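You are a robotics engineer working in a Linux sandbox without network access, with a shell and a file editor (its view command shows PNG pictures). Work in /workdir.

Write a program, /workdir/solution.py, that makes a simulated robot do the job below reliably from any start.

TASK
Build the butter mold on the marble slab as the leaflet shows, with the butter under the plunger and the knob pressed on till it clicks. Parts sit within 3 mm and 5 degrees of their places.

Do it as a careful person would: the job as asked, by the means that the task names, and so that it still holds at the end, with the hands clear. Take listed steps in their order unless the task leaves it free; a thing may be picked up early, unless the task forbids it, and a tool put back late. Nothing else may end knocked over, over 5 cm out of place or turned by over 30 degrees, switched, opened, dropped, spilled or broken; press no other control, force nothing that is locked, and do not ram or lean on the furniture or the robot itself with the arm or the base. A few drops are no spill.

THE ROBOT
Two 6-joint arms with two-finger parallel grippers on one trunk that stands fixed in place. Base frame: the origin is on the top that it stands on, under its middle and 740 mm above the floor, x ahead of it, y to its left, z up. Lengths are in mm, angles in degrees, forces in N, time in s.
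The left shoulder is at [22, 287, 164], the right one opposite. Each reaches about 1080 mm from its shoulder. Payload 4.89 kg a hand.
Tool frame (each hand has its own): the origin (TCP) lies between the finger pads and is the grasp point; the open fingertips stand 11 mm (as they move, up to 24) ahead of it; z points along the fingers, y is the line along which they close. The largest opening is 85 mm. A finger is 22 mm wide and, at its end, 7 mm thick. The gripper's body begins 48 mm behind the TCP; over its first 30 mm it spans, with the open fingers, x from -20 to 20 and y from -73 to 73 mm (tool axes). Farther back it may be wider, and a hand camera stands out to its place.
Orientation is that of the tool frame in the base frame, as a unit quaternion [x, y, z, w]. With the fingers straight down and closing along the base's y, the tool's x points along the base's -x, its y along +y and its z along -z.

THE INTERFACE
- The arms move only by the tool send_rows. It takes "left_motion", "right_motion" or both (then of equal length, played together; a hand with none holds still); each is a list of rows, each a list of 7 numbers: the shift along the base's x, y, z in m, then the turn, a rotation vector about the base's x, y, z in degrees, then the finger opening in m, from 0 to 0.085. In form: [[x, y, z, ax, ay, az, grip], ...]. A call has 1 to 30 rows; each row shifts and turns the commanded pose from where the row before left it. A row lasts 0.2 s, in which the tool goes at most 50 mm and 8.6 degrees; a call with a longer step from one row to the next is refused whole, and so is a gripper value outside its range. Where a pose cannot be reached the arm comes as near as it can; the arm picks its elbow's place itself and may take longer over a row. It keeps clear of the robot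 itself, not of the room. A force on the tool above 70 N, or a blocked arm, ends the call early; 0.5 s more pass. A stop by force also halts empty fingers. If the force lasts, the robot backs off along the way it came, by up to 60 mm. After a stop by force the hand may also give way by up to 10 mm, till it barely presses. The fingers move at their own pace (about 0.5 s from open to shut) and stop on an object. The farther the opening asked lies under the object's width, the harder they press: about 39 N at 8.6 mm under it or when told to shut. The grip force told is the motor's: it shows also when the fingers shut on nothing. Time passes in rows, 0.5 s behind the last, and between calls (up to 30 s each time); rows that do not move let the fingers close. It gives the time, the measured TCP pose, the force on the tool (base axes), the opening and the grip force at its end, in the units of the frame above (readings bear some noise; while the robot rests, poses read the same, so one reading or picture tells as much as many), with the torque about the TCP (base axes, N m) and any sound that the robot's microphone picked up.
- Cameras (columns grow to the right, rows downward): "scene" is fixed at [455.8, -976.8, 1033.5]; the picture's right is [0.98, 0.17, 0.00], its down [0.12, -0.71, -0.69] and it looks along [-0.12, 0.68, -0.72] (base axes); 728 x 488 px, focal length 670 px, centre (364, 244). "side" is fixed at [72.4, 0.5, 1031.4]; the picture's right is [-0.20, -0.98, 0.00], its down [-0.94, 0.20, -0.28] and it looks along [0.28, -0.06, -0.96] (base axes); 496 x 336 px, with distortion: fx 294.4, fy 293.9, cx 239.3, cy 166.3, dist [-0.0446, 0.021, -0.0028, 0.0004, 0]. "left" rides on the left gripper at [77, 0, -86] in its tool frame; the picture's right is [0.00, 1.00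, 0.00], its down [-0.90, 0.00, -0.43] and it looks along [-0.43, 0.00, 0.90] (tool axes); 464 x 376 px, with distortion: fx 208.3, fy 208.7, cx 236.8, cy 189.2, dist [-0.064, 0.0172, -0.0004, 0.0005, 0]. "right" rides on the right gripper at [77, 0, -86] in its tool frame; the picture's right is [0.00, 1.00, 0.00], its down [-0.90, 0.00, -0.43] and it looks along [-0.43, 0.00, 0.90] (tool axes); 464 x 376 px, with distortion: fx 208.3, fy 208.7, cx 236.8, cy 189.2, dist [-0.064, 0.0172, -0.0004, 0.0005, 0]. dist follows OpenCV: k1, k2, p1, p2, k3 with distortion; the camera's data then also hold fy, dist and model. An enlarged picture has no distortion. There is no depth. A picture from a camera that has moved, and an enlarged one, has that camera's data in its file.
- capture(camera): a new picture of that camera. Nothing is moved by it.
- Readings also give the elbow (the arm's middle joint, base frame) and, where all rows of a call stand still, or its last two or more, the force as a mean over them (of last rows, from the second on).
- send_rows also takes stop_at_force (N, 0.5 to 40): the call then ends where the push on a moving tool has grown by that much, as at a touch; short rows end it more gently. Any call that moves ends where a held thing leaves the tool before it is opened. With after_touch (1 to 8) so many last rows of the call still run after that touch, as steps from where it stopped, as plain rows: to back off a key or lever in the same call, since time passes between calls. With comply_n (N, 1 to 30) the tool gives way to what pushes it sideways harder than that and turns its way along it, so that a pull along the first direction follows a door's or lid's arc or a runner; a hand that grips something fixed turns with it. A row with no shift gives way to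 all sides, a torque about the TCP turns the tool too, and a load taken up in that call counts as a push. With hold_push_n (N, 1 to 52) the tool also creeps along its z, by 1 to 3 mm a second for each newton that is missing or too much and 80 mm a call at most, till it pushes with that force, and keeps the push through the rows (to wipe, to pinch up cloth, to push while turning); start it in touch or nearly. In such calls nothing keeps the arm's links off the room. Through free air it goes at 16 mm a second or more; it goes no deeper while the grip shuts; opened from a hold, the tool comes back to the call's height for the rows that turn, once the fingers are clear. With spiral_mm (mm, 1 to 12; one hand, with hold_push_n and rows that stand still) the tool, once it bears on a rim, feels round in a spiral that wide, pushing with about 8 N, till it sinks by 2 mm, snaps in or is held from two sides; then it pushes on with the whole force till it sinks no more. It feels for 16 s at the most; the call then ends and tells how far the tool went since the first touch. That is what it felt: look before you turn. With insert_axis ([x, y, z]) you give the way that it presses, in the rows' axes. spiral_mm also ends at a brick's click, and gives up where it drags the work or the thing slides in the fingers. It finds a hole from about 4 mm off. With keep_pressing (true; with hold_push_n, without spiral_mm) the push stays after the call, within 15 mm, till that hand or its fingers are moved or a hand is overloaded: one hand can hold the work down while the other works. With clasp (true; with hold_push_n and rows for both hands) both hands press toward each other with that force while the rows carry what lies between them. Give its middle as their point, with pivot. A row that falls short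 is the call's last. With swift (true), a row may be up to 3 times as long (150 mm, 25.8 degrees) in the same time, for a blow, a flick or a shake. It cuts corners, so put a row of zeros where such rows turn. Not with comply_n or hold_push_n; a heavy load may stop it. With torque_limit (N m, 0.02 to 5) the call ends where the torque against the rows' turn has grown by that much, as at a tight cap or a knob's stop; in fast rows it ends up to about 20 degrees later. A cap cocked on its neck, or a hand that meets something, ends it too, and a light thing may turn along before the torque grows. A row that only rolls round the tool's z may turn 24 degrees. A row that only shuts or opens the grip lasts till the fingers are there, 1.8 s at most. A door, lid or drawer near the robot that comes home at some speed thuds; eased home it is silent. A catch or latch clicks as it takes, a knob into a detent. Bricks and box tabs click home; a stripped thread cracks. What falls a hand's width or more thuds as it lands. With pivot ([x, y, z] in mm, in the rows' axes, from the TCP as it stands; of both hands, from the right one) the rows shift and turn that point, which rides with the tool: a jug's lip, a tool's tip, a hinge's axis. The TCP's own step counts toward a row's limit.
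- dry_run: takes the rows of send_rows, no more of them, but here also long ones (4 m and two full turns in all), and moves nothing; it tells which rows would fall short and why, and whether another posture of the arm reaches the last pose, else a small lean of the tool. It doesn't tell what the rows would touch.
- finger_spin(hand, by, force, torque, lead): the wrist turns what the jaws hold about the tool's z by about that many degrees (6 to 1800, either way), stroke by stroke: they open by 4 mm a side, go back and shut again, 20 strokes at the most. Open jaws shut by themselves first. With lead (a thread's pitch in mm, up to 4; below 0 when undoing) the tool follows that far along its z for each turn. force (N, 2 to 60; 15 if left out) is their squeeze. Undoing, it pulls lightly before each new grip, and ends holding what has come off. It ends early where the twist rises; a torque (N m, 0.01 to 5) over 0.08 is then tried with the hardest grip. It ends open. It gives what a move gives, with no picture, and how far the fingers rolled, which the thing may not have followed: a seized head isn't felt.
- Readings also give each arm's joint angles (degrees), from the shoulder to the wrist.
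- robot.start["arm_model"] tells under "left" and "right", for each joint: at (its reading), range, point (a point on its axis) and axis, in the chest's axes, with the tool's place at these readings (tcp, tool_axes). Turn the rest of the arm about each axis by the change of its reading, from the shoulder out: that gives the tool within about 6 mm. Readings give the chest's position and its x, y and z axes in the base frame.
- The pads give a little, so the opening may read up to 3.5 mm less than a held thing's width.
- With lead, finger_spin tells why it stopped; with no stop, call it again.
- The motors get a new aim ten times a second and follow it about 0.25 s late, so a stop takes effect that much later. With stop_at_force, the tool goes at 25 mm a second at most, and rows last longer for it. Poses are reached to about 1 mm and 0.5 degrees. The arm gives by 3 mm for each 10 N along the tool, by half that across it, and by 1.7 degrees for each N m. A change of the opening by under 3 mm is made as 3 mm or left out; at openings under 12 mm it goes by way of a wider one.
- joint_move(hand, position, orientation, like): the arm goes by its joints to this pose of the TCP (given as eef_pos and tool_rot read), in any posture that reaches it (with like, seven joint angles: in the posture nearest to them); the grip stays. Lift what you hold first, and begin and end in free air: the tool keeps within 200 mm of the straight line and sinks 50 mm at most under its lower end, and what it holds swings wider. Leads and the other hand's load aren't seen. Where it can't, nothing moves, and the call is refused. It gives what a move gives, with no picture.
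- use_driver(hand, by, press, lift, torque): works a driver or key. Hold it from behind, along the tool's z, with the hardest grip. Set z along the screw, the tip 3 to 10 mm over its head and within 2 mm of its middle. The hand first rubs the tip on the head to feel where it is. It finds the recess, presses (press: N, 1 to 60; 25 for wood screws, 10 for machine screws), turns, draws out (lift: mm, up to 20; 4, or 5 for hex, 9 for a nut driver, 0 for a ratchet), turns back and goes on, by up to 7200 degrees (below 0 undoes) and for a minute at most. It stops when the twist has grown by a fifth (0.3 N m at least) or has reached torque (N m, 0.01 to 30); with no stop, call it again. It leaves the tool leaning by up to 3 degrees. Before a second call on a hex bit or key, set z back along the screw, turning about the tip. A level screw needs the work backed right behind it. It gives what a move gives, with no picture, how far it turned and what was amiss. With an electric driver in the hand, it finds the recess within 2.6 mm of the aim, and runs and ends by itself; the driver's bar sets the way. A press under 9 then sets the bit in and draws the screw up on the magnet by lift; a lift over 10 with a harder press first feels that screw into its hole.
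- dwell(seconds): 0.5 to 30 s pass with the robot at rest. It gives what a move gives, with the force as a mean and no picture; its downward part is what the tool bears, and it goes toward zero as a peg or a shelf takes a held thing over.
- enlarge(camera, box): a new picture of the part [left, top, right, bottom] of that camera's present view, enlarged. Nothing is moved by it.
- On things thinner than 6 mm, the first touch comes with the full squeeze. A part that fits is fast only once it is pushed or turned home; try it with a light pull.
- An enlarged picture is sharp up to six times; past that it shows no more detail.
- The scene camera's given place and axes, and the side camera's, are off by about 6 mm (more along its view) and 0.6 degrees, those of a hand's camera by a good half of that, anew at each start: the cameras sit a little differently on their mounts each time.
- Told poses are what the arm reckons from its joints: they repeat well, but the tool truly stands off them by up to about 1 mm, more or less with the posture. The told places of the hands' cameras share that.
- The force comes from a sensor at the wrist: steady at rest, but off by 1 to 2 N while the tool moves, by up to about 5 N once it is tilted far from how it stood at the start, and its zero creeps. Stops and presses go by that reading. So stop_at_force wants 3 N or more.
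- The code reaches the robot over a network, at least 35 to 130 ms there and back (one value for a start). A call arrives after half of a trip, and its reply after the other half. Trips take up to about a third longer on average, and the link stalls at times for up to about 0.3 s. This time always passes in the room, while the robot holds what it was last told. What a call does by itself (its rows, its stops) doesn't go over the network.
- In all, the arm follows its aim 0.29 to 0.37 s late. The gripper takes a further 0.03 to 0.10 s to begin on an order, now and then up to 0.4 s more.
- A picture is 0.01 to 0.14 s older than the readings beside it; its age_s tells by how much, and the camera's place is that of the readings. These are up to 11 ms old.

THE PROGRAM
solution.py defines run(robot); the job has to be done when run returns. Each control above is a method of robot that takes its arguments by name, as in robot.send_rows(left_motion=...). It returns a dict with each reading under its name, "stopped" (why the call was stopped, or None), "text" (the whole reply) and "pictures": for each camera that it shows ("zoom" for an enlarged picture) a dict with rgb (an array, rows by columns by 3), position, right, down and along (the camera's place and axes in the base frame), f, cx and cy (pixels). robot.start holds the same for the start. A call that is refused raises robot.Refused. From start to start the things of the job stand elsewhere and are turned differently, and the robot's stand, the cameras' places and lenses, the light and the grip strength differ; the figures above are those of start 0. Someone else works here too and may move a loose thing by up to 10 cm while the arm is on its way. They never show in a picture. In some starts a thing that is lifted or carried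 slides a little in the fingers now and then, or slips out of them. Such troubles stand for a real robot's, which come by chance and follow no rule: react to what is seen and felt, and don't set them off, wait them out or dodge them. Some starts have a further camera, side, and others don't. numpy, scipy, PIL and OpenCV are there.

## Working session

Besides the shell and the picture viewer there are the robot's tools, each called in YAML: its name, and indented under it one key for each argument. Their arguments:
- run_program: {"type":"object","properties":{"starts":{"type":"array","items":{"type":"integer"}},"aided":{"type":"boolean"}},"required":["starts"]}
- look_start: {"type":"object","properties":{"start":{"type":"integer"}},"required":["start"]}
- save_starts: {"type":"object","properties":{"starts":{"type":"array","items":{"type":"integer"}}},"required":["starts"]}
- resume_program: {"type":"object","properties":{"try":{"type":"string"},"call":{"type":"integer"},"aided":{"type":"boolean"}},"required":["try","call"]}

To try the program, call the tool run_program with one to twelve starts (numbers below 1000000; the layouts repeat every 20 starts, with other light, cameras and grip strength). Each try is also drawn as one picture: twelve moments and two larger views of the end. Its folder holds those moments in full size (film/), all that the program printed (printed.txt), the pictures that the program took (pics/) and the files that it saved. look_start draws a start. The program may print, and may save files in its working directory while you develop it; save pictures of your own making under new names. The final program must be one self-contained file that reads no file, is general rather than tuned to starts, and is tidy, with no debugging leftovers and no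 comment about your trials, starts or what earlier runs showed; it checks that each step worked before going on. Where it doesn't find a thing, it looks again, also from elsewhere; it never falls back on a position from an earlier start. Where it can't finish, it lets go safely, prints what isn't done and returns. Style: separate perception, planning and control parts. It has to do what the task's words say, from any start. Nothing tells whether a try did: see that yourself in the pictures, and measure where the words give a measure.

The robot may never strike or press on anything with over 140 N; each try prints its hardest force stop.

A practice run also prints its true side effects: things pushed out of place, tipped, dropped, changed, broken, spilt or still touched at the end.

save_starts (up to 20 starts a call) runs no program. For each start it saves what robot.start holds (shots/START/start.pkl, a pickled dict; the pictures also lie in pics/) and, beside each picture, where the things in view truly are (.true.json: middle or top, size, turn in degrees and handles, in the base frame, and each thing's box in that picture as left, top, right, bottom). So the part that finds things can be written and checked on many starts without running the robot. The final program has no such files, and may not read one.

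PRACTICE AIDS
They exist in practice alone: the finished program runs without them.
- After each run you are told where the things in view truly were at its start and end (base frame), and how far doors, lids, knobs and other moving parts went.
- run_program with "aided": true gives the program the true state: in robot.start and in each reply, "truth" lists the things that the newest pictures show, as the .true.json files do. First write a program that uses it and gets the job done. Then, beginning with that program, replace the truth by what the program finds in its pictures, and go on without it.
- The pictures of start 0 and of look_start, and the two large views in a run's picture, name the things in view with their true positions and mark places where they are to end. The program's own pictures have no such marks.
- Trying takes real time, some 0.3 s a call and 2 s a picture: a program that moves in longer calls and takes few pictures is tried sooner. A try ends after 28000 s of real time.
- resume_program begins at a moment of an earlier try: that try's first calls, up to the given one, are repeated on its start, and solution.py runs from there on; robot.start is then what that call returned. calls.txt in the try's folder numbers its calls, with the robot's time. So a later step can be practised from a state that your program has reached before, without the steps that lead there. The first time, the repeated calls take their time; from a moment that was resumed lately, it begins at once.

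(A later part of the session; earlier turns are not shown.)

```bash
cd /workdir; cat src/50_job.py
```

```text
# ======================================================================================
# Job
# ======================================================================================

TRIES = 12
BUTTER_SQUEEZE = 5.5                    # about 8 N, which holds the butter and leaves no dent
PUSH_DEPTHS = (18, 25)
LOOKOUTS = {"right": [HOME["right"], shift(220, -200, 350) @ DOWN, shift(380, -120, 380) @ DOWN],
            "left": [HOME["left"], shift(260, 160, 380) @ DOWN, shift(380, 200, 380) @ DOWN]}


class Mover:
    """Moves the hands, and what they hold, among the known things."""

    def __init__(self, arms, scene):
        self.arms, self.scene = arms, scene
        self.loads, self.holds = dict.fromkeys(HANDS), dict.fromkeys(HANDS, np.eye(4))

    @property
    def holder(self):
        return next((hand for hand in HANDS if self.loads[hand] is not None), None)

    def stance(self, hand):
        tool, load = self.arms.tool(hand), self.loads[hand]
        if load is not None:
            load.pose = tool @ self.holds[hand]
        return Stance(hand, tool, self.arms.gap(hand), load, self.holds[hand])

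    def space(self, hand, *later_stances):
        return Space(self.scene, self.stance(hand), [self.stance(OTHER[hand]), *later_stances])

    def withdraw(self, hand):
        """Takes the hand straight out into the open, if it is not there."""
        if not self.arms.in_usual_posture(hand):
            self.arms.swing_home(hand)
        space, tool = self.space(hand), self.arms.tool(hand)
        if not space.is_open(tool, TRAVEL_MARGIN - 4):
            directions = (UP, -tool[:3, 2]) if self.loads[hand] else (-tool[:3, 2], UP)
            ends = (space.way_out(directions, 15, margin) for margin in (0, -12))
            self.arms.glide(hand, next((end for end in ends if end is not None), raised(tool, 50)))

    def go(self, hand, goal):
        if abs(untwist(inverse(goal) @ self.arms.tool(hand))).max() < 2:
            return
        self.withdraw(hand)
        legs = self.space(hand).route(goal)
        if legs is None:
            raise Trouble(f"there is no free way for the {hand} hand")
        self.arms.travel(hand, legs, 40 if self.loads[hand] is None else 25)

    def go_home(self):
        """Sends the empty hands home; a hand that is in the other's way goes first."""
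        hands = [hand for hand in HANDS if self.loads[hand] is None]
        for hand in hands:
            self.withdraw(hand)
        for hand in hands:
            if self.space(hand).route(HOME[hand]) is None:
                self.go(OTHER[hand], HOME[OTHER[hand]])
            self.go(hand, HOME[hand])
            self.arms.set_fingers(hand, WIDE_OPEN)

    def go_viewing(self, hand, target, options, watch=None, later_stances=()):
        legs = plan_view(self.space(hand, *later_stances), target, options, watch)
        if legs:
            self.arms.travel(hand, legs)
        return bool(legs)

    def leave_start(self):
        """Draws the hands back from the leaflet and the wall, then takes them home."""
        for hand in HANDS:
            tool = self.arms.tool(hand)
            self.arms.glide(hand, shift(min(0, 380 - tool[0, 3]), 0, 0) @ tool, 30)
        self.go_home()

    def confirm_held(self):
        hand = self.holder
        if hand and not self.arms.grips_something(hand):
            part, self.loads[hand] = self.loads[hand], None
            self.scene.lose(part)
            raise Trouble(f"the {part} slipped out of the fingers")


class Surveyor:
    """Looks with the hands' cameras to keep the scene known."""

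    def __init__(self, mover, lenses):
        self.mover, self.arms, self.scene, self.lenses = mover, mover.arms, mover.scene, lenses
        self.gains, self.mounts = {}, {hand: np.eye(4) for hand in HANDS}

    def look(self, hand, target=None, radius=None):
        """A view of all that the hand's camera sees, or of that radius around the target."""
        stance, lens = self.mover.stance(hand), self.lenses[hand]
        size = np.array(lens["rgb"].shape[1::-1])
        corner, extent = np.zeros(2), size
        if target is not None:
            local = apply(inverse(stance.tool @ CAMERA), target)
            focus = lens["f"] / max(local[2], 30)
            extent = size * np.clip(2 * radius * focus / size[1], 1 / 6, 1)
            middle = [lens["cx"], lens["cy"]] + focus * local[:2]
            corner = (middle - extent / 2).clip(0, size - extent)
        picture = self.arms.picture(hand, [*corner, *(corner + extent)])
        if hand not in self.gains:
            self.gains[hand] = white_balance(picture["rgb"])
        return View(picture, self.gains[hand], self.mounts[hand],
                    screens(stance, self.mover.stance(OTHER[hand])))

    def look_at(self, hand, thing, border=15):
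        return self.look(hand, thing.centre, thing.shape.radius + border)

    def lookouts(self, hands):
        """Takes the hands to one lookout after another, and gives the one that has arrived."""
        for index, hand in itertools.product(range(len(LOOKOUTS["left"])), hands):
            if index and not self.mover.space(hand).route(LOOKOUTS[hand][index]):
                self.mover.go_home()
            self.mover.go(hand, LOOKOUTS[hand][index])
            yield hand

    def spot(self, shape, hand, askew):
        """The best agreement and pose of the shape among the unexplained patches of its colour."""
        scene, wide, fixture = self.scene, self.look(hand), shape in (SLAB, TRAY, RACK)
        evidence = evidence_for(shape.colour, wide, scene.things, scene.wall)
        least = 0.2 * (shape.radius * wide.scale(wide.onto_level(wide.size / 2, 20))) ** 2
        found = [(0, None)]
        for pixel in blobs_in(evidence, least):
            supports = [0] if fixture else supports_under(scene, wide, pixel)
            rough = [guess for support in supports for score, guess in best_guesses(
                shape, poses_under(shape, wide, pixel, support, askew), [wide], [evidence], 8)
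                if score > 0.25]
            if rough:
                trial = Thing(shape, rough[0])
                near = self.look_at(hand, trial, 30)
                score = best_fit(trial, rough, [near], scene.things, LEVEL if fixture else GROUNDED)
                found.append((score * min(1, near.frames(trial.corners).mean() / 0.8), trial.pose))
        return best_of(found)

    def find(self, thing):
        """Looks for the thing all over the table; tells whether it was found."""
        self.scene.lose(thing)
        hands = HANDS if thing.shape in (TRAY, BUTTER, PLUNGER, YOKE, KNOB) else HANDS[::-1]
        score, place = 0, None
        for askew in (False, True) if thing.shape.grips else (False,):
            for hand in self.lookouts(hands):
                score, place = best_of([(score, place), self.spot(thing.shape, hand, askew)])
                if score > PLAIN:
                    break
            if score > SURE + 0.05:
                break
        if score > SEEN:
            self.scene.regain(thing, place)
        return score > SEEN

    def find_leaflet(self):
        for _ in self.lookouts(HANDS):
            leaflet = leaflet_in([self.look(hand) for hand in HANDS])
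            if leaflet is not None:
                self.scene.wall = leaflet.pose[0, 3] + 175
                self.scene.things += [leaflet, Thing(HANGINGS, shift(self.scene.wall, 0, 0))]
                return
        raise Trouble("the leaflet is not to be seen")

    def calibrate(self, hand):
        """Finds how the hand's camera sits on its mount, from several views of the slab."""
        slab = self.scene.slab
        if slab not in self.scene.things and not self.find(slab):
            raise Trouble("the slab is not to be seen")
        self.mover.go_home()
        views = [self.look_at(hand, slab)]
        for azimuth, slant, distance in ((180, 30, 280), (70, 25, 240), (-70, 25, 260), (0, 5, 220)):
            options = [(abs(off) / 30, bearing(azimuth + off, slant), distance)
                       for off in (0, -30, 30)]
            if self.mover.go_viewing(hand, slab.centre, options):
                views.append(self.look_at(hand, slab))
        score, change = fit_mount(slab, views, self.scene.things)
        if len(views) < 3 or score < (SURE if self.scene.setbacks > 1 else PLAIN):
            self.scene.lose(slab)
            raise Trouble(f"the views of the {hand} camera do not agree")
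        self.mounts[hand] = self.mounts[hand] @ change

    def survey(self):
        persist(self.scene, self.mover.leave_start)
        persist(self.scene, self.find_leaflet)
        for hand in HANDS:
            persist(self.scene, self.calibrate, hand)
        persist(self.scene, self.mover.go_home)
        for shape in [step.shape for step in STEPS] + [RACK, TRAY]:
            persist(self.scene, self.find, Thing(shape))

    def review(self, shape):
        """From home, notices what has been moved; finds that again, and lost parts of the shape."""
        scene = self.scene
        sought = [thing for thing in scene.lost if thing.shape is shape]
        for hand in HANDS:
            loose = [thing for thing in scene.things if thing.shape.colour and thing not in scene.mold]
            sought += gone_from(self.look(hand), loose, scene.things)
            for thing in sought:
                scene.lose(thing)
        for thing in sought:
            self.find(thing)
            self.mover.go_home()

    def two_views(self, part):
        """Views of the part from two sides, by the nearer hand."""
        hand = min(HANDS, key=lambda hand: length(HOME[hand][:3, 3] - part.centre))
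        views = []
        self.mover.go_home()
        for _ in range(2):
            options = sides_to_inspect([view.eye - part.centre for view in views])
            if self.mover.go_viewing(hand, part.centre, options, part.corners[::7] + 12 * UP):
                views.append(self.look_at(hand, part, 20))
        return views or [self.look_at(hand, part, 20)]

    def inspect(self, part):
        """Finds the exact pose of a loose part."""
        if locate(part, self.two_views(part), self.scene) < SURE:
            self.scene.lose(part)
            raise Trouble(f"the {part} does not lie where it was seen")

    def inspect_level(self, part):
        """Finds where a part lies on the floor of the mold."""
        scene, hand = self.scene, "right"
        self.mover.go_home()
        self.mover.go_viewing(hand, part.centre, [(0, UP, 190), (1, UP, 240)], part.corners[::7] + 30 * UP)
        views = [self.look_at(hand, part, 25)]
        fit({scene.slab: FIXED, **dict.fromkeys(scene.built, SNUG), part: LEVEL}, views, scene.things,
            FINE + (0.7,))

    def confirm_unmoved(self, hand, part):
        expected = part.pose
        score = best_fit(part, [expected], [self.look_at(hand, part)], self.scene.things, GROUNDED)
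        distance, degrees = part.deviation(expected)
        part.pose = expected
        if score < SEEN or distance > 5 or degrees > 8:
            raise Trouble(f"the {part} has moved")

    def confirm_slab(self, hand):
        """Notices from the hand's view if the slab has been moved, and then measures it anew."""
        scene, slab, former = self.scene, self.scene.slab, self.scene.slab.pose
        views = [self.look_at(hand, slab, 60)]
        staying = best_fit(slab, [former], views, scene.things, FIXED)
        moving = locate(slab, views, scene) if staying < PLAIN else 0
        distance, degrees = slab.deviation(former)
        if moving < max(SEEN, staying + 0.15) or (distance < 5 and degrees < 2):
            slab.pose = former
            return
        scene.carry_along(former)
        former = slab.pose
        locate(slab, self.two_views(slab), scene)
        scene.carry_along(former)
        raise Trouble("the slab has been moved")

    def measure(self, part, target, guesses=(), freedom=FREE):
        """Fits the part and the mold to a view of each camera; gives the part's agreement."""
        scene, goal = self.scene, apply(target, part.shape.centre)
        radius = max(part.shape.radius + length(part.centre - goal) / 2 + 15, 65)
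        middle, expected = (part.centre + goal) / 2, part.pose
        views = [self.look(hand, middle, radius) for hand in HANDS]
        if best_fit(part, [expected], views, scene.things, freedom) < PLAIN and guesses:
            best_fit(part, [expected, *guesses], views, scene.things, freedom)
        fit({scene.slab: FIXED, **dict.fromkeys(scene.built, SNUG), part: freedom}, views,
            scene.things, FINE + (0.7,))
        return agreement(part, views, scene.things)

    def measure_hold(self, hand, target):
        """Finds how the part truly sits in the fingers; if it has slid far, plans have to change."""
        self.mover.confirm_held()
        stance = self.mover.stance(hand)
        part = stance.load
        if self.measure(part, target, slid_poses(stance.tool, stance.hold)) < SEEN:
            raise Trouble(f"the {part} is not to be seen in the fingers")
        distance, degrees = part.deviation(stance.tool @ stance.hold)
        part.pose = Thing(part.shape, stance.tool @ stance.hold).nearest(part.pose)
        self.mover.holds[hand] = inverse(stance.tool) @ part.pose
        if distance > 6 or degrees > 7:
            raise Trouble(f"the {part} has slid in the fingers")


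class Builder:
    """Carries out the leaflet's steps."""

    def __init__(self, robot):
        self.arms, self.scene = Arms(robot), Scene()
        self.mover = Mover(self.arms, self.scene)
        self.eyes = Surveyor(self.mover, robot.start["pictures"])
        self.puts_left = 0

    def choose(self, step):
        """The loose part for the step, with its pose known exactly."""
        self.eyes.review(step.shape)
        parts = self.scene.loose(step.shape)
        if not parts:
            raise Trouble(f"the {step.shape.name} is not to be seen")
        nearest = min(parts, key=lambda part: part.deviation(self.scene.seat(step))[0])
        plan = None
        if len(parts) > 1 and nearest.deviation(self.scene.seat(step))[0] > 100:
            plan = plan_pick(self.scene, parts, seating(self.scene, step))
        part = plan[0].load if plan else nearest
        self.eyes.inspect(part)
        return part

    def grasp(self, stance, way):
        """From outside, moves the open fingers round the stance's load and closes them."""
        arms, hand, part = self.arms, stance.hand, stance.load
        if arms.feel(hand, part.pose @ inverse(stance.hold), 6, 4):
            arms.glide(hand, way.outside)
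            raise Trouble(f"the fingers met something on the way to the {part}")
        arms.set_fingers(hand, stance.opening - (BUTTER_SQUEEZE if part.shape is BUTTER else 10))
        if not arms.grips_something(hand) or abs(arms.gap(hand) - stance.opening + 1) > 3.5:
            arms.set_fingers(hand, way.opening)
            arms.glide(hand, way.outside)
            raise Trouble(f"the fingers did not close on the {part}")
        self.mover.loads[hand], self.mover.holds[hand] = part, stance.hold

    def release(self, hand, way):
        """Opens the fingers and takes them away from the part."""
        self.arms.set_fingers(hand, way.opening)
        self.mover.loads[hand] = None
        self.arms.glide(hand, way.outside @ inverse(way.tool) @ self.arms.tool(hand))

    def pick(self, stance, way):
        arms, mover, hand = self.arms, self.mover, stance.hand
        mover.go(way.other.hand, way.other.tool)
        arms.set_fingers(hand, way.opening)
        mover.go(hand, way.outside)
        self.eyes.confirm_unmoved(hand, stance.load)
        self.grasp(stance, way)
        arms.glide(hand, way.above, 10)
        mover.confirm_held()

    def hand_over(self, handover):
        arms, mover, taker = self.arms, self.mover, handover.taker
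        giver = OTHER[taker.hand]
        mover.go(taker.hand, HOME[taker.hand])
        mover.go(giver, handover.giving.tool)
        arms.set_fingers(taker.hand, handover.taking.opening)
        mover.go(taker.hand, handover.taking.outside)
        self.eyes.measure_hold(giver, taker.tool @ taker.hold)
        self.grasp(taker, handover.taking)
        self.release(giver, handover.giving)
        mover.go_home()
        mover.confirm_held()

    def touch(self, hand, way):
        """Sets the fingertips down on a part's top."""
        arms = self.arms
        self.mover.go_home()
        arms.set_fingers(hand, way.opening)
        self.mover.go(hand, way.outside)
        if (arms.feel(hand, raised(way.tool, 5), 4) or not arms.feel(hand, raised(way.tool, -7), 3, 1)):
            raise Trouble("the part is not felt where it was seen")

    def drag(self, part, travels):
        """Slides the part under the fingertips by the first of the travels that a hand can make."""
        opening = 0 if part.shape in (PLUNGER, KNOB) else 20
        for travel in travels[:20]:
            plan = plan_touch(self.scene, part, opening, spread(50, 25), travel)
            if plan:
                break
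        else:
            raise Trouble(f"no finger can get at the {part}")
        arms, (hand, way) = self.arms, plan
        self.touch(hand, way)
        start = raised(arms.tool(hand), -1.2)
        arms.glide(hand, start)
        arms.feel(hand, shift(*travel) @ start, 10, min(4, length(travel) / 4))
        part.pose = shift(*(arms.tool(hand) - start)[:2, 3], 0) @ part.pose
        arms.rise(hand, 8)
        self.mover.withdraw(hand)

    def post_observer(self, hand, goal, delivery):
        """Puts the other hand where its camera sees the held part and its place from the side."""
        stance, target, way = self.mover.stance(hand), delivery.target, delivery.way
        shape = stance.load.shape
        self.mover.go_viewing(
            OTHER[hand], apply(target, shape.centre) + goal.entry / 2 * UP,
            sides_to_observe(way.tool[:3, 1]),
            apply(raised(target, goal.entry + 5), shape.corners[::5]),
            [replace(stance, tool=way.tool), replace(stance, tool=way.outside)])

    def align(self, hand, step, target):
        """Brings the part just over its place, watching it; gives that place as last seen."""
        arms, mover, part = self.arms, self.mover, self.mover.loads[hand]
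        for _ in range(4):
            self.eyes.measure_hold(hand, target)
            target = part.nearest(self.scene.seat(step))
            over = raised(target, step.entry + 4)
            miss = steps_between(np.array([part.pose, over]))[0]
            tool = over @ inverse(mover.holds[hand])
            if max(length(miss[:2]), length(miss[3:])) > 3:
                arms.glide(hand, raised(tool, max(5, -miss[2])), 8)
            if arms.feel(hand, tool, 8, 5):
                mover.confirm_held()
                raise Trouble(f"the {part} met something over its place")
            if length(miss[:3]) < 2 and length(miss[3:]) < 1.5:
                break
        return target

    def lower(self, hand, bottom, beyond):
        """Lowers the part to that height of the tool, or up to beyond it; tells whether it did."""
        arms = self.arms
        for remedy in (None, arms.ease_in, arms.spiral, arms.spiral):
            if remedy:
                remedy(hand)
            arms.feel(hand, raised(arms.aims[hand], bottom - beyond - arms.aims[hand][2, 3]), 4, 1.5)
            self.mover.confirm_held()
            if arms.clicked or arms.tool(hand)[2, 3] - bottom < 2.5:
                return True
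        return False

    def put(self, step, goal, delivery):
        """Seats the held part."""
        arms, mover, hand = self.arms, self.mover, self.mover.holder
        part = mover.loads[hand]
        mover.go(hand, delivery.way.above)
        self.post_observer(hand, goal, delivery)
        self.eyes.confirm_slab(OTHER[hand])
        target = self.align(hand, step, delivery.target)
        over, bottom = arms.tool(hand), goal.release(target, mover.stance(hand)).tool
        if not self.lower(hand, bottom[2, 3], 0 if goal.brim else 2):
            arms.feel(hand, raised(arms.aims[hand], over[2, 3] - arms.aims[hand][2, 3] + 10), 15)
            raise Trouble(f"the {part} does not go down into its place")
        self.release(hand, delivery.way)
        part.pose = target
        if self.eyes.measure(part, target, freedom=LEVEL if goal.brim else FREE) < SEEN:
            self.scene.lose(part)
            raise Trouble(f"the {part} is not to be seen where it was let go")

    def centre(self, step, part):
        """Slides the butter, which has play between the boards, to the middle of the mold."""
        for _ in range(3):
            self.eyes.inspect_level(part)
            target = part.nearest(self.scene.slab.pose @ step.place)
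            travel = (apply(target, part.shape.centre) - part.centre) * [1, 1, 0]
            if not 1.5 < length(travel) < 7:
                return
            self.drag(part, [travel])

    def let_go(self):
        """Lays the held part down by feel, on a free spot if there is a way to one."""
        arms, mover, scene, hand = self.arms, self.mover, self.scene, self.mover.holder
        stance = mover.stance(hand)
        part = stance.load
        plans = (plan_placing(scene, stance, parking(scene, part, rest)) for rest in part.shape.rests)
        plan = next(filter(None, plans), None)
        if plan:
            with contextlib.suppress(Trouble):
                mover.go(hand, plan.way.above)
        tool = arms.tool(hand)
        arms.feel(hand, raised(tool, -tool[2, 3]), 5)
        arms.set_fingers(hand, arms.gap(hand) + 20)
        mover.loads[hand] = None
        mover.withdraw(hand)
        scene.lose(part)

    def sits(self, step, part):
        distance, degrees = part.deviation(self.scene.slab.pose @ step.place)
        return distance < 3 and degrees < 4.5

    def replan(self, goal):
        """A new delivery for a part that is still held; failing that, lays the part down."""
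        mover, self.puts_left = self.mover, self.puts_left - 1
        plans = (plan_delivery(self.scene, mover.stance(mover.holder), goal, handovers)
                 for handovers in range(3 if self.puts_left > 0 else 0))
        delivery = next(filter(None, plans), None)
        if delivery is None:
            self.let_go()
            raise Trouble("the part had to be laid down again")
        return delivery

    def fetch(self, part, goal):
        """Takes the part up and gives its delivery; one that is hemmed in is slid into the clear."""
        plan = plan_pick(self.scene, [part], goal)
        if plan is None:
            self.drag(part, drags_into_the_clear(self.scene, part))
            raise Trouble(f"the {part} had to be slid into the clear")
        stance, way, delivery = plan
        self.puts_left, self.arms.clicked = 4, False
        self.pick(stance, way)
        return delivery

    def advance(self, step):
        """Brings a part for the step into its place."""
        mover, goal = self.mover, seating(self.scene, step)
        mover.confirm_held()
        mover.go_home()
        part = mover.loads[mover.holder] if mover.holder else self.choose(step)
        if mover.holder or part.deviation(self.scene.seat(step))[0] > (7 if goal.brim else 3):
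            delivery = self.replan(goal) if mover.holder else self.fetch(part, goal)
            for handover in delivery.handovers:
                self.hand_over(handover)
            self.put(step, goal, delivery)
        if goal.brim:
            self.centre(step, part)
        if not self.sits(step, part):
            raise Trouble(f"the {part} is not in its place yet")
        self.scene.built.append(part)

    def press_knob(self):
        """Presses the knob on with shut fingertips, briskly: butter flows under a lasting load."""
        arms, scene = self.arms, self.scene
        for depth in PUSH_DEPTHS:
            if arms.clicked:
                return
            self.mover.go_home()
            self.eyes.measure(scene.built[-1], scene.seat(STEPS[-1]))
            plan = plan_touch(scene, scene.built[-1], 0, (0,))
            if plan is None:
                raise Trouble("no hand can press on the knob")
            hand, way = plan
            self.touch(hand, way)
            arms.push(hand, depth)
            arms.rise(hand, 25)
        if not arms.clicked:
            raise Trouble("the knob has not clicked")

    def build(self):
        self.eyes.survey()
        for step in STEPS[len(self.scene.built):]:
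            persist(self.scene, self.advance, step)
        persist(self.scene, self.press_knob)

    def stand_clear(self):
        if self.mover.holder:
            self.let_go()
        self.mover.go_home()

    def shortcomings(self):
        """What is not done, in words."""
        missing = [f"the {step.name} is not in its place"
                   for step, part in itertools.zip_longest(STEPS, self.scene.built)
                   if part is None or not self.sits(step, part)]
        return missing + ([] if self.arms.clicked else ["the knob is not pressed on"])


def persist(scene, action, *arguments):
    """Does the action, trying again after trouble."""
    for scene.setbacks in range(TRIES):
        try:
            return action(*arguments)
        except Trouble as trouble:
            print(f"Trying again: {trouble}.")
    raise Trouble("the same step went wrong too often")


def run(robot):
    builder = Builder(robot)
    for action in (builder.build, functools.partial(persist, builder.scene, builder.stand_clear)):
        try:
            action()
        except Trouble as trouble:
            print(f"Stopped: {trouble}.")
    shortcomings = builder.shortcomings()
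    print(f"Not done: {'; '.join(shortcomings)}." if shortcomings else "The butter mold is built.")
```

```bash
cd /workdir; cat src/00_head.py src/10_models.py
```

```text
"""Builds the butter mold on the marble slab, in the order of the leaflet.

Parts of this file:
  geometry    rigid poses
  models      the shapes of the parts, the fixtures and the gripper, and the leaflet's steps
  perception  finds things in the hand cameras' pictures by colour, then fits their edges
  planning    arm kinematics, collision checks, routes, viewpoints, grasps and regrasps
  control     moves, grips and pictures
  job         picks, places and checks each part, and recovers where something went wrong

Lengths are in mm, angles in degrees, forces in N. A pose is a 4 x 4 matrix.
"""
import contextlib
import functools
import itertools
from dataclasses import dataclass, field, replace

import cv2
import numpy as np
from scipy.sparse.csgraph import dijkstra
from scipy.spatial import ConvexHull
from scipy.spatial.transform import Rotation


class Trouble(Exception):
    """A step did not go as planned; it may be tried again after a fresh look."""


# ======================================================================================
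# Geometry
# ======================================================================================

def pose(rotation=np.eye(3), position=(0, 0, 0)):
    matrix = np.eye(4)
    matrix[:3, :3], matrix[:3, 3] = rotation, position
    return matrix


def shift(x, y, z):
    return pose(position=(x, y, z))


def turn(axis, degrees):
    return pose(Rotation.from_euler(axis, degrees, degrees=True).as_matrix())


def twist(six):
    """The pose of a shift and a rotation vector."""
    return pose(Rotation.from_rotvec(six[3:], degrees=True).as_matrix(), six[:3])


def untwist(matrix):
    return np.r_[matrix[:3, 3], Rotation.from_matrix(matrix[:3, :3]).as_rotvec(degrees=True)]


def inverse(matrix):
    return pose(matrix[:3, :3].T, -matrix[:3, :3].T @ matrix[:3, 3])


def apply(matrix, points):
    return np.asarray(points, float) @ matrix[:3, :3].T + matrix[:3, 3]


def length(vectors):
    return np.linalg.norm(vectors, axis=-1)


def unit(vectors):
    return vectors / np.maximum(length(vectors), 1e-9)[..., None]


def angle(a, b):
    return np.degrees(np.arccos(np.clip((unit(a) * unit(b)).sum(-1), -1, 1)))


def heading(matrix):
    return np.degrees(np.arctan2(matrix[1, 0], matrix[0, 0]))


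def raised(matrix, height):
    return shift(0, 0, height) @ matrix


def line(start, end, step=8.0):
    """Poses from start to end; a degree of turn counts as three millimetres."""
    change = untwist(inverse(start) @ end)
    count = int(np.ceil(max(length(change[:3]), 3 * length(change[3:]), 1e-3) / step))
    return np.array([start @ twist(change * part) for part in np.linspace(0, 1, count + 1)])


UP = np.array([0.0, 0.0, 1.0])
DOWN = turn("y", 180)
ALL_TURNS = np.array([pose(matrix) for matrix in Rotation.random(3000, 0).as_matrix()])


# ======================================================================================
# Models
# ======================================================================================

class Solid:
    """A convex piece of a shape."""

    def __init__(self, rings, colour=None):
        points = np.concatenate(rings)
        hull = ConvexHull(points)
        self.corners = points[hull.vertices]
        self.faces = points[hull.simplices]
        self.planes = np.unique(hull.equations.round(3), axis=0)
        self.low, self.high = points.min(0), points.max(0)
        self.colour = colour

    def inside(self):
        """Points well inside, on a grid."""
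        counts = np.ceil((self.high - self.low) / 9).astype(int)
        axes = [low + (high - low) * (np.arange(n) + 0.5) / n
                for low, high, n in zip(self.low, self.high, counts)]
        grid = np.array(list(itertools.product(*axes)))
        return grid[self.distance(grid, 1) < -2]

    def distance(self, points, horizon):
        """A lower bound of each point's distance, below zero inside."""
        result = length(points - points.clip(self.low, self.high))
        near = result < horizon
        by_planes = (points[near] @ self.planes[:, :3].T + self.planes[:, 3]).max(1)
        result[near] = np.where(result[near] > 0, np.maximum(result[near], by_planes), by_planes)
        return result

    def hides(self, points, eye, swell):
        """Which points have this solid, grown by swell, between them and the eye."""
        middle, rays = (self.low + self.high) / 2, eye - points
        near = length(np.cross(middle - points, unit(rays))) < length(self.high - middle) + 2
        height = points[near] @ self.planes[:, :3].T + self.planes[:, 3] - swell
        slope = rays[near] @ self.planes[:, :3].T
        crossing = -height / np.where(np.abs(slope) < 1e-9, 1e-9, slope)
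        entering = slope <= -1e-9
        near[near] = (np.where(entering, crossing, 0).max(1).clip(min=0)
                      < np.where(entering, 1, crossing).min(1).clip(max=1))
        return near


@dataclass(eq=False)
class Grip:
    """A way to hold a part: the tool's pose in the part's frame."""
    tool: np.ndarray
    width: float
    cost: float


class Shape:
    """A rigid body: convex solids that hide and collide, and the edges that pictures show.

    The rests are the ways in which it can lie on the table, the handiest one first.
    """

    def __init__(self, name, solids, edges=None, symmetries=(np.eye(4),), rests=(np.eye(4),),
                 grips=()):
        self.name, self.solids, self.colour = name, solids, solids[0].colour
        self.symmetries, self.rests, self.grips = np.array(symmetries), rests, grips
        self.grip_tools = np.array([grip.tool for grip in grips])
        self.grip_costs = np.array([grip.cost for grip in grips])
        self.corners = np.concatenate([solid.corners for solid in solids])
        self.centre = (self.corners.min(0) + self.corners.max(0)) / 2
        self.radius = length(self.corners - self.centre).max()
        if edges is not None:
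            counts = np.maximum(1, (length(edges[:, 1] - edges[:, 0]) / 2.5).round()).astype(int)
            parts = np.concatenate([(np.arange(n) + 0.5) / n for n in counts])[:, None]
            start, end, self.left, self.right = np.repeat(edges, counts, 0).transpose(1, 0, 2)
            self.marks, self.tangents = start + parts * (end - start), unit(end - start)
            self.sharp = angle(self.left, self.right) > 42

    def skin(self):
        """Points all over the surface, for collision checks."""
        points = []
        for a, b, c in np.concatenate([solid.faces for solid in self.solids]):
            n = int(max(length(b - a), length(c - a), length(c - b)) / 5) + 1
            i, j = np.array([(i, j) for i in range(n + 1) for j in range(n + 1 - i)]).T / n
            points.append(a + np.outer(i, b - a) + np.outer(j, c - a))
        points = np.concatenate([self.corners] + points)
        return points[np.unique(np.floor(points / 7), axis=0, return_index=True)[1]]

    def grounded(self, turned):
        """The pose with that turn, the middle over the origin and the lowest point at zero."""
        centred = turned @ shift(*-self.centre)
        return raised(centred, -apply(centred, self.corners)[:, 2].min())


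@dataclass(eq=False)
class Thing:
    shape: Shape
    pose: np.ndarray = field(default_factory=lambda: np.eye(4))

    def __str__(self):
        return self.shape.name

    @property
    def centre(self):
        return apply(self.pose, self.shape.centre)

    @property
    def corners(self):
        return apply(self.pose, self.shape.corners)

    def distance(self, points, horizon):
        """A lower bound of each point's distance; it is tight up to the horizon."""
        result = length(points - self.centre) - self.shape.radius
        near = result < horizon
        if near.any():
            local = apply(inverse(self.pose), points[near])
            result[near] = np.min([s.distance(local, horizon) for s in self.shape.solids], axis=0)
        return result

    def hides(self, points, eye, swell):
        hidden = length(np.cross(self.centre - points, unit(eye - points))) < self.shape.radius + 2
        if hidden.any():
            into = inverse(self.pose)
            local, eye = apply(into, points[hidden]), apply(into, eye)
            hidden[hidden] = np.any([s.hides(local, eye, swell) for s in self.shape.solids], axis=0)
        return hidden

    def nearest(self, wanted):
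        """Of the poses that look like the wanted one, the one least turned from this thing's."""
        if self.shape is KNOB:
            (xx, xy), (yx, yy) = (inverse(wanted) @ self.pose)[:2, :2]
            return wanted @ turn("z", np.degrees(np.arctan2(yx - xy, xx + yy)))
        return max(wanted @ self.shape.symmetries,
                   key=lambda option: np.sum(option[:3, :3] * self.pose[:3, :3]))

    def deviation(self, wanted):
        """How far the middle is from the wanted pose (mm) and how far it is turned (degrees)."""
        return (length(self.centre - apply(wanted, self.shape.centre)),
                length(untwist(inverse(self.nearest(wanted)) @ self.pose)[3:]))


def rectangle(size_x, size_y, radius=0.0, at=(0, 0)):
    corners = np.array([[1, 1], [-1, 1], [-1, -1], [1, -1]]) * (
        np.array([size_x, size_y]) / 2 - radius) + at
    if not radius:
        return corners
    arcs = np.radians(np.linspace(0, 90, 5) + 90 * np.arange(4)[:, None])
    return (corners[:, None] + radius * np.dstack([np.cos(arcs), np.sin(arcs)])).reshape(-1, 2)


def prism(outline, *heights):
    return [np.c_[outline, np.full(len(outline), z)] for z in heights]


def lathe(profile, x=0.0):
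    arc = np.radians(np.arange(0, 360, 12))
    return [np.c_[x + r * np.cos(arc), r * np.sin(arc), np.full(len(arc), z)] for r, z in profile]


def block(xs, ys, zs):
    return [np.array(list(itertools.product(xs, ys, zs)), float)]


def plank(half_outline):
    """A board 10 mm thick, standing in the xz plane, from the right half of its outline."""
    x, z = np.array(half_outline + [(-x, z) for x, z in half_outline[::-1]], float).T
    return [np.c_[x, np.full(len(x), y), z] for y in (5, -5)]


def edges_of(rings, hollow=False):
    """Edges of the surface through the rings: start, end and the normals of both faces."""
    rings = np.array(rings)
    onward = np.roll(rings, -1, 1)
    across = onward - rings
    walls = unit(np.cross(across[:-1] + across[1:], rings[1:] - rings[:-1])) * (-1 if hollow else 1)
    cap = np.broadcast_to(unit(np.cross(rings[0], onward[0]).sum(0)), rings[:1].shape)
    faces = np.concatenate([-cap, walls, cap])
    around = np.stack([rings, onward, faces[:-1], faces[1:]], 2)
    along = np.stack([rings[:-1], rings[1:], walls, np.roll(walls, 1, 1)], 2)
    return np.concatenate([around, along]).reshape(-1, 4, 3)


def fingertip_reach(opening):
    """How far the fingertips stand ahead of the TCP; the fingers swing on links of 57 mm."""
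    return np.sqrt(57.1 ** 2 - (opening / 2 - 4.9) ** 2) - 32.4


def grips(width, point, depth, leans=(0,), frame=np.eye(4), cost=0.0):
    """Grips that close along the frame's y and come from its +z, leaning about y.

    The lower corner of their pads, which are 22 mm wide, lies depth under the point.
    """
    return [Grip(shift(*point) @ frame @ shift(0, 0, 11 * np.sin(np.radians(abs(lean))) - depth)
                 @ turn("y", lean) @ DOWN @ turn("z", flip) @ shift(0, 0, -fingertip_reach(width)),
                 width, cost + abs(lean) / 10)
            for lean in leans for flip in (0, 180)]


def spread(limit, step):
    return np.arange(-limit, limit + 1, step)


def half_turns(axes, centre=(0, 0, 0)):
    """The identity and the half turns about the given axes through the centre."""
    there = shift(*centre)
    return [np.eye(4)] + [there @ turn(axis, 180) @ inverse(there) for axis in axes]


def mirrored(some_grips, symmetries):
    return [Grip(same @ grip.tool, grip.width, grip.cost)
            for same in symmetries for grip in some_grips]


def board_grips(half_length, height, offsets):
    """By the faces from above; besides, by the faces from other sides or across the height."""
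    found = []
    for x in offsets:
        found += grips(10, (x, 0, height), 32, spread(50, 10), cost=abs(x) / 8)
    spare = grips(10, (half_length, 0, height / 2), 22, spread(60, 20), turn("y", 90), 8)
    for x in (0, half_length - 12):
        spare += grips(10, (x, 0, 0), 22, spread(60, 20), turn("y", 180), 8)
    spare += grips(10, (half_length - 12, 0, height), 22, spread(60, 20), cost=8)
    for x in (0, half_length - 9, -half_length + 9, half_length / 2.5, -half_length / 2.5):
        for depth in (8, 6):
            spare += grips(height, (x, -5, height / 2), depth, spread(60, 15), turn("x", 90), 16 - depth)
    return found + mirrored(spare, half_turns("z"))


def make_long_board():
    outline = plank([(75, 0), (75, 60), (55.5, 60), (55.5, 34), (44.5, 34), (44.5, 60)])
    pieces = [((-75, 75), (0, 34)), ((-44.5, 44.5), (0, 60)), ((55.5, 75), (0, 60)),
              ((-75, -55.5), (0, 60))]
    return Shape("long board", [Solid(block(xs, (-5, 5), zs), "light") for xs, zs in pieces],
                 edges_of(outline), half_turns("z"), BOARD_RESTS, board_grips(75, 60, (0, -20, 20)))


def make_short_board():
    outline = plank([(26.5, 0), (26.5, 26), (37.5, 26), (37.5, 0), (52, 0), (52, 52)])
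    pieces = [((-52, 52), (26, 52)), ((-26.5, 26.5), (0, 52)), ((37.5, 52), (0, 52)),
              ((-52, -37.5), (0, 52))]
    peg = lathe([(4, 52), (4, 67), (3, 68)])
    solids = [Solid(block(xs, (-5, 5), zs), "dark") for xs, zs in pieces] + [Solid(peg, "light")]
    return Shape("short board", solids, np.r_[edges_of(outline), edges_of(peg)], half_turns("z"),
                 BOARD_RESTS, board_grips(52, 52, (0, -8, 8)))


def make_butter():
    rounding = [(4 - 4 * np.sin(a), 4 - 4 * np.cos(a)) for a in np.radians([15, 45, 75, 90])]
    levels = rounding + [(inset, 30 - z) for inset, z in rounding[::-1]]
    rings = [prism(rectangle(84 - 2 * inset, 48 - 2 * inset, 4 - inset), z)[0]
             for inset, z in levels]
    symmetries = half_turns("xyz", (0, 0, 15))
    ways = []
    for x in (-15, 0, 15):
        ways += grips(48, (x, 0, 30), 13, spread(45, 15), cost=abs(x) / 8)
    ways += grips(48, (42, 0, 15), 18, spread(45, 15), turn("y", 90), 8)
    for x in (-28, 0, 28):
        ways += grips(30, (x, 24, 15), 18, spread(45, 15), turn("x", -90), 8)
    return Shape("butter", [Solid(rings, "butter")], edges_of(rings), symmetries,
                 (*BOARD_RESTS, turn("y", 90)), mirrored(ways, symmetries))


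def make_plunger():
    pieces = [prism(rectangle(88, 52), 0, 11), lathe([(8, 11), (8, 55.5), (6.5, 57)]),
              lathe([(5, 57), (5, 65.5), (3.5, 67)])]
    ways = []
    for yaw, lean in itertools.product((0, 90, 45, 135), spread(105, 15)):
        ways += grips(16, (0, 0, 42), 14, frame=turn("z", yaw) @ turn("y", lean),
                      cost=abs(lean) / 10 + (yaw % 90 > 0))
    for x in (-32, 0, 32):
        ways += grips(52, (x, 0, 0), 10, spread(45, 15), turn("y", 180), 10)
    for x in (-32, 32):
        ways += grips(52, (x, 0, 11), 9, spread(45, 15), cost=10)
        ways += grips(11, (x, 0, 5.5), 8, spread(45, 15), turn("y", 90 * np.sign(x))
                      @ turn("z", 90), 10)
    return Shape("plunger", [Solid(rings, "light") for rings in pieces],
                 np.concatenate([edges_of(rings) for rings in pieces]), half_turns("z"),
                 [np.eye(4), turn("x", 108), turn("y", 125)], ways)


def make_yoke():
    body = prism(rectangle(132, 36, 8), 0, 12)
    holes = [lathe([(r, 0), (r, 12)], x) for r, x in ((8.9, 0), (4.65, -50), (4.65, 50))]
    symmetries = half_turns("xyz", (0, 0, 6))
    ways = []
    for x in (0, 12, 25, 38, 50):
        for depth in (10, 8):
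            ways += grips(36, (x, 0, 12), depth, spread(70, 10), cost=x / 12 + (10 - depth))
        ways += grips(12, (x, 18, 6), 18, spread(45, 15), turn("x", -90), 10)
    ways += grips(36, (66, 0, 6), 22, spread(20, 20), turn("y", 90), 10)
    return Shape("yoke", [Solid(body, "dark")],
                 np.concatenate([edges_of(body)] + [edges_of(hole, True) for hole in holes]),
                 symmetries, BOARD_RESTS, mirrored(ways, symmetries))


def make_knob():
    head = lathe([(10.5, 12), (17.5, 16), (19, 22), (19, 27), (15, 33), (7, 36)])
    neck = lathe([(10.5, 0), (10.5, 12)])
    socket = edges_of(lathe([(6.4, 0), (5.2, 1.2)]), True)[:30]
    symmetries = [turn("z", yaw) for yaw in range(0, 360, 15)]
    ways = []
    for lean, depth in itertools.product(range(-165, 181, 15), (10, 5)):
        ways += grips(38, (0, 0, 24), depth, frame=turn("y", lean), cost=abs(lean) / 10 + 10 - depth)
    return Shape("knob", [Solid(head, "dark"), Solid(neck, "dark")],
                 np.r_[edges_of(head), edges_of(neck), socket], symmetries,
                 [np.eye(4), turn("x", 75), turn("x", 180)], mirrored(ways, symmetries[:12]))


def make_slab():
    body = prism(rectangle(190, 140), 0, 28)
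    grooves = [edges_of(prism(rectangle(151.6, 11.2, at=(0, y)), 20, 28), True) for y in (-32, 32)]
    return Shape("slab", [Solid(body, "white")], np.concatenate([edges_of(body)] + grooves),
                 half_turns("z"))


def make_green_board(name, width, ribs, rib_top):
    pieces = [prism(rectangle(width, 230, 12), 0, 8)] + [prism(rib, 8, rib_top) for rib in ribs]
    return Shape(name, [Solid(rings, "green") for rings in pieces],
                 np.concatenate([edges_of(rings) for rings in pieces]))


@functools.lru_cache(maxsize=None)
def gripper(opening, with_housing=True):
    """The gripper in the tool frame; without its housing, what its own camera sees of it."""
    half, tip = opening / 2, fingertip_reach(opening)
    knuckle_y, knuckle_z = 64 + opening / 9, -66 - opening / 5
    pieces = [block((-20, 20), (-26, 26), (-48,)) + block((-22, 22), (-43, 43), (-78, -100))]
    for side in (1, -1):
        pieces.append(block((-11, 11), (side * half, side * (half + 7.5)), (tip - 38, tip)))
        pieces.append(block((-9, 9), (side * (half + 2), side * (half + 14)), (tip - 42, tip - 6)))
        pieces.append(block((-14, 14), (side * (half + 2), side * (half + 22)), (tip - 39,))
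                      + block((-19.5, 19.5), (side * (half + 1), side * (half + 16)), (tip - 47,))
                      + block((-19.5, 19.5), (side * 7, side * 20), (-88,))
                      + block((-14, 14), (side * knuckle_y,), (knuckle_z - 6, knuckle_z + 6)))
    if with_housing:
        pieces += [[ring[::3] for ring in lathe([(40, -150), (40, -97)])],
                   block((-58, -36), (-16, 16), (-122, -84)),
                   block((64, 103), (-16, 16), (-118, -79)),
                   block((36, 70), (-9, 9), (-124, -98))]
    return Shape("gripper", [Solid(rings) for rings in pieces])


@functools.lru_cache(maxsize=None)
def rod(radius, span):
    rings = lathe([(radius, -20), (radius, span + 20)])
    return Shape("link", [Solid([ring[::3] for ring in rings])])


BOARD_RESTS = (np.eye(4), turn("x", 90))
LONG, SHORT, BUTTER = make_long_board(), make_short_board(), make_butter()
PLUNGER, YOKE, KNOB, SLAB = make_plunger(), make_yoke(), make_knob(), make_slab()
TRAY = make_green_board("tray", 220, [rectangle(8, 60, at=(x, -70)) for x in (-30, 30)], 18)
RACK = make_green_board("rack", 200, [rectangle(60, 6, at=(0, y + side))
                                      for y in (-81, -27, 27, 81) for side in (-8.8, 8.8)], 20)
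# The leaflet's frame lies in the middle of its front foot, with x toward the wall.
LEAFLET = Shape("leaflet", [Solid(block((-3, 196), (-215, 215), (0,))
                                  + block((145, 160), (-215, 215), (268,)))])
HANGINGS = Shape("things on the wall", [Solid(block((-110, 0), (-900, 900), (400, 1000)))])
CAMERA_POST = Shape("camera post", [
    Solid(lathe([(54, 0), (54, 85)])), Solid(block((-125, 76), (-33, 33), (80, 130))),
    Solid(block((-400, 25), (-30, 30), (130,)) + block((-400, -100), (-30, 30), (900,)))])
CAMERA = pose(Rotation.from_matrix(np.array([[0, 1, 0], [-0.902, 0, -0.431],
                                             [-0.431, 0, 0.902]]).T).as_matrix(), (77, 0, -86))


@dataclass(frozen=True, eq=False)
class Step:
    """A part and its place in the slab's frame.

    It first engages entry above that place. The guides are points of earlier steps' parts,
    in the slab's frame, that it has to meet wherever they truly are.
    """
    name: str
    shape: Shape
    place: np.ndarray
    entry: float
    guides: tuple = ()


WALLS = ((0, (0, 32, 75)), (1, (0, -32, 75)), (2, (50, 0, 75)), (3, (-50, 0, 75)))
STEPS = (
    Step("first long board", LONG, shift(0, 32, 20), 8),
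    Step("second long board", LONG, shift(0, -32, 20), 8),
    Step("first short board", SHORT, shift(50, 0, 28) @ turn("z", 90), 52,
         ((0, (50, 32, 70)), (1, (50, -32, 70)))),
    Step("second short board", SHORT, shift(-50, 0, 28) @ turn("z", 90), 52,
         ((0, (-50, 32, 70)), (1, (-50, -32, 70)))),
    Step("butter", BUTTER, shift(0, 0, 28), 52, WALLS),
    Step("plunger", PLUNGER, shift(0, 0, 58), 22, WALLS),
    Step("yoke", YOKE, shift(0, 0, 80), 45, ((2, (50, 0, 92)), (3, (-50, 0, 92)))),
    Step("knob", KNOB, shift(0, 0, 115), 10, ((5, (0, 0, 122)),)),
)


class Scene:
    """What is known of the table: the things on it, those lost from sight, and those built in."""

    def __init__(self):
        self.things = [Thing(CAMERA_POST)]
        self.lost, self.built = [], []
        self.slab = Thing(SLAB)
        self.wall = 700.0
        self.setbacks, self.chance = 0, np.random.default_rng(0)

    @property
    def mold(self):
        return [self.slab] + self.built

    def cheapest(self, costs, count=None):
        """The indices of the finite costs, in rising order; setbacks bring other options up."""
        shaken = costs + 0.7 * self.setbacks * self.chance.random(len(costs))
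        return np.argsort(shaken)[:np.isfinite(costs).sum()][:count]

    def loose(self, shape):
        return [thing for thing in self.things if thing.shape is shape and thing not in self.built]

    def lose(self, thing):
        self.things = [other for other in self.things if other is not thing]
        self.lost = [other for other in self.lost if other is not thing] + [thing]

    def regain(self, thing, place):
        self.lost.remove(thing)
        self.things.append(thing)
        thing.pose = place

    def carry_along(self, former):
        """Moves the built parts as the slab has moved from its former pose."""
        self.slab.pose = Thing(SLAB, former).nearest(self.slab.pose)
        for part in self.built:
            part.pose = self.slab.pose @ inverse(former) @ part.pose

    def seat(self, step):
        """The pose that the step's part has to take, given where its guides truly are."""
        wanted = self.slab.pose @ step.place
        if not step.guides:
            return wanted
        meant = apply(self.slab.pose, [point for _, point in step.guides])
        found = np.array([apply(self.built[index].pose @ inverse(self.built[index].nearest(
            self.slab.pose @ STEPS[index].place)), point)
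            for (index, _), point in zip(step.guides, meant)])
        before, after = ((points - points.mean(0)) @ [1, 1j, 0] for points in (meant, found))
        yaw = np.angle(np.vdot(before, after), deg=True) if len(meant) == 2 else 0
        return (shift(*found.mean(0)[:2], 0) @ turn("z", yaw) @ shift(*-meant.mean(0)[:2], 0)
                @ wanted)
```

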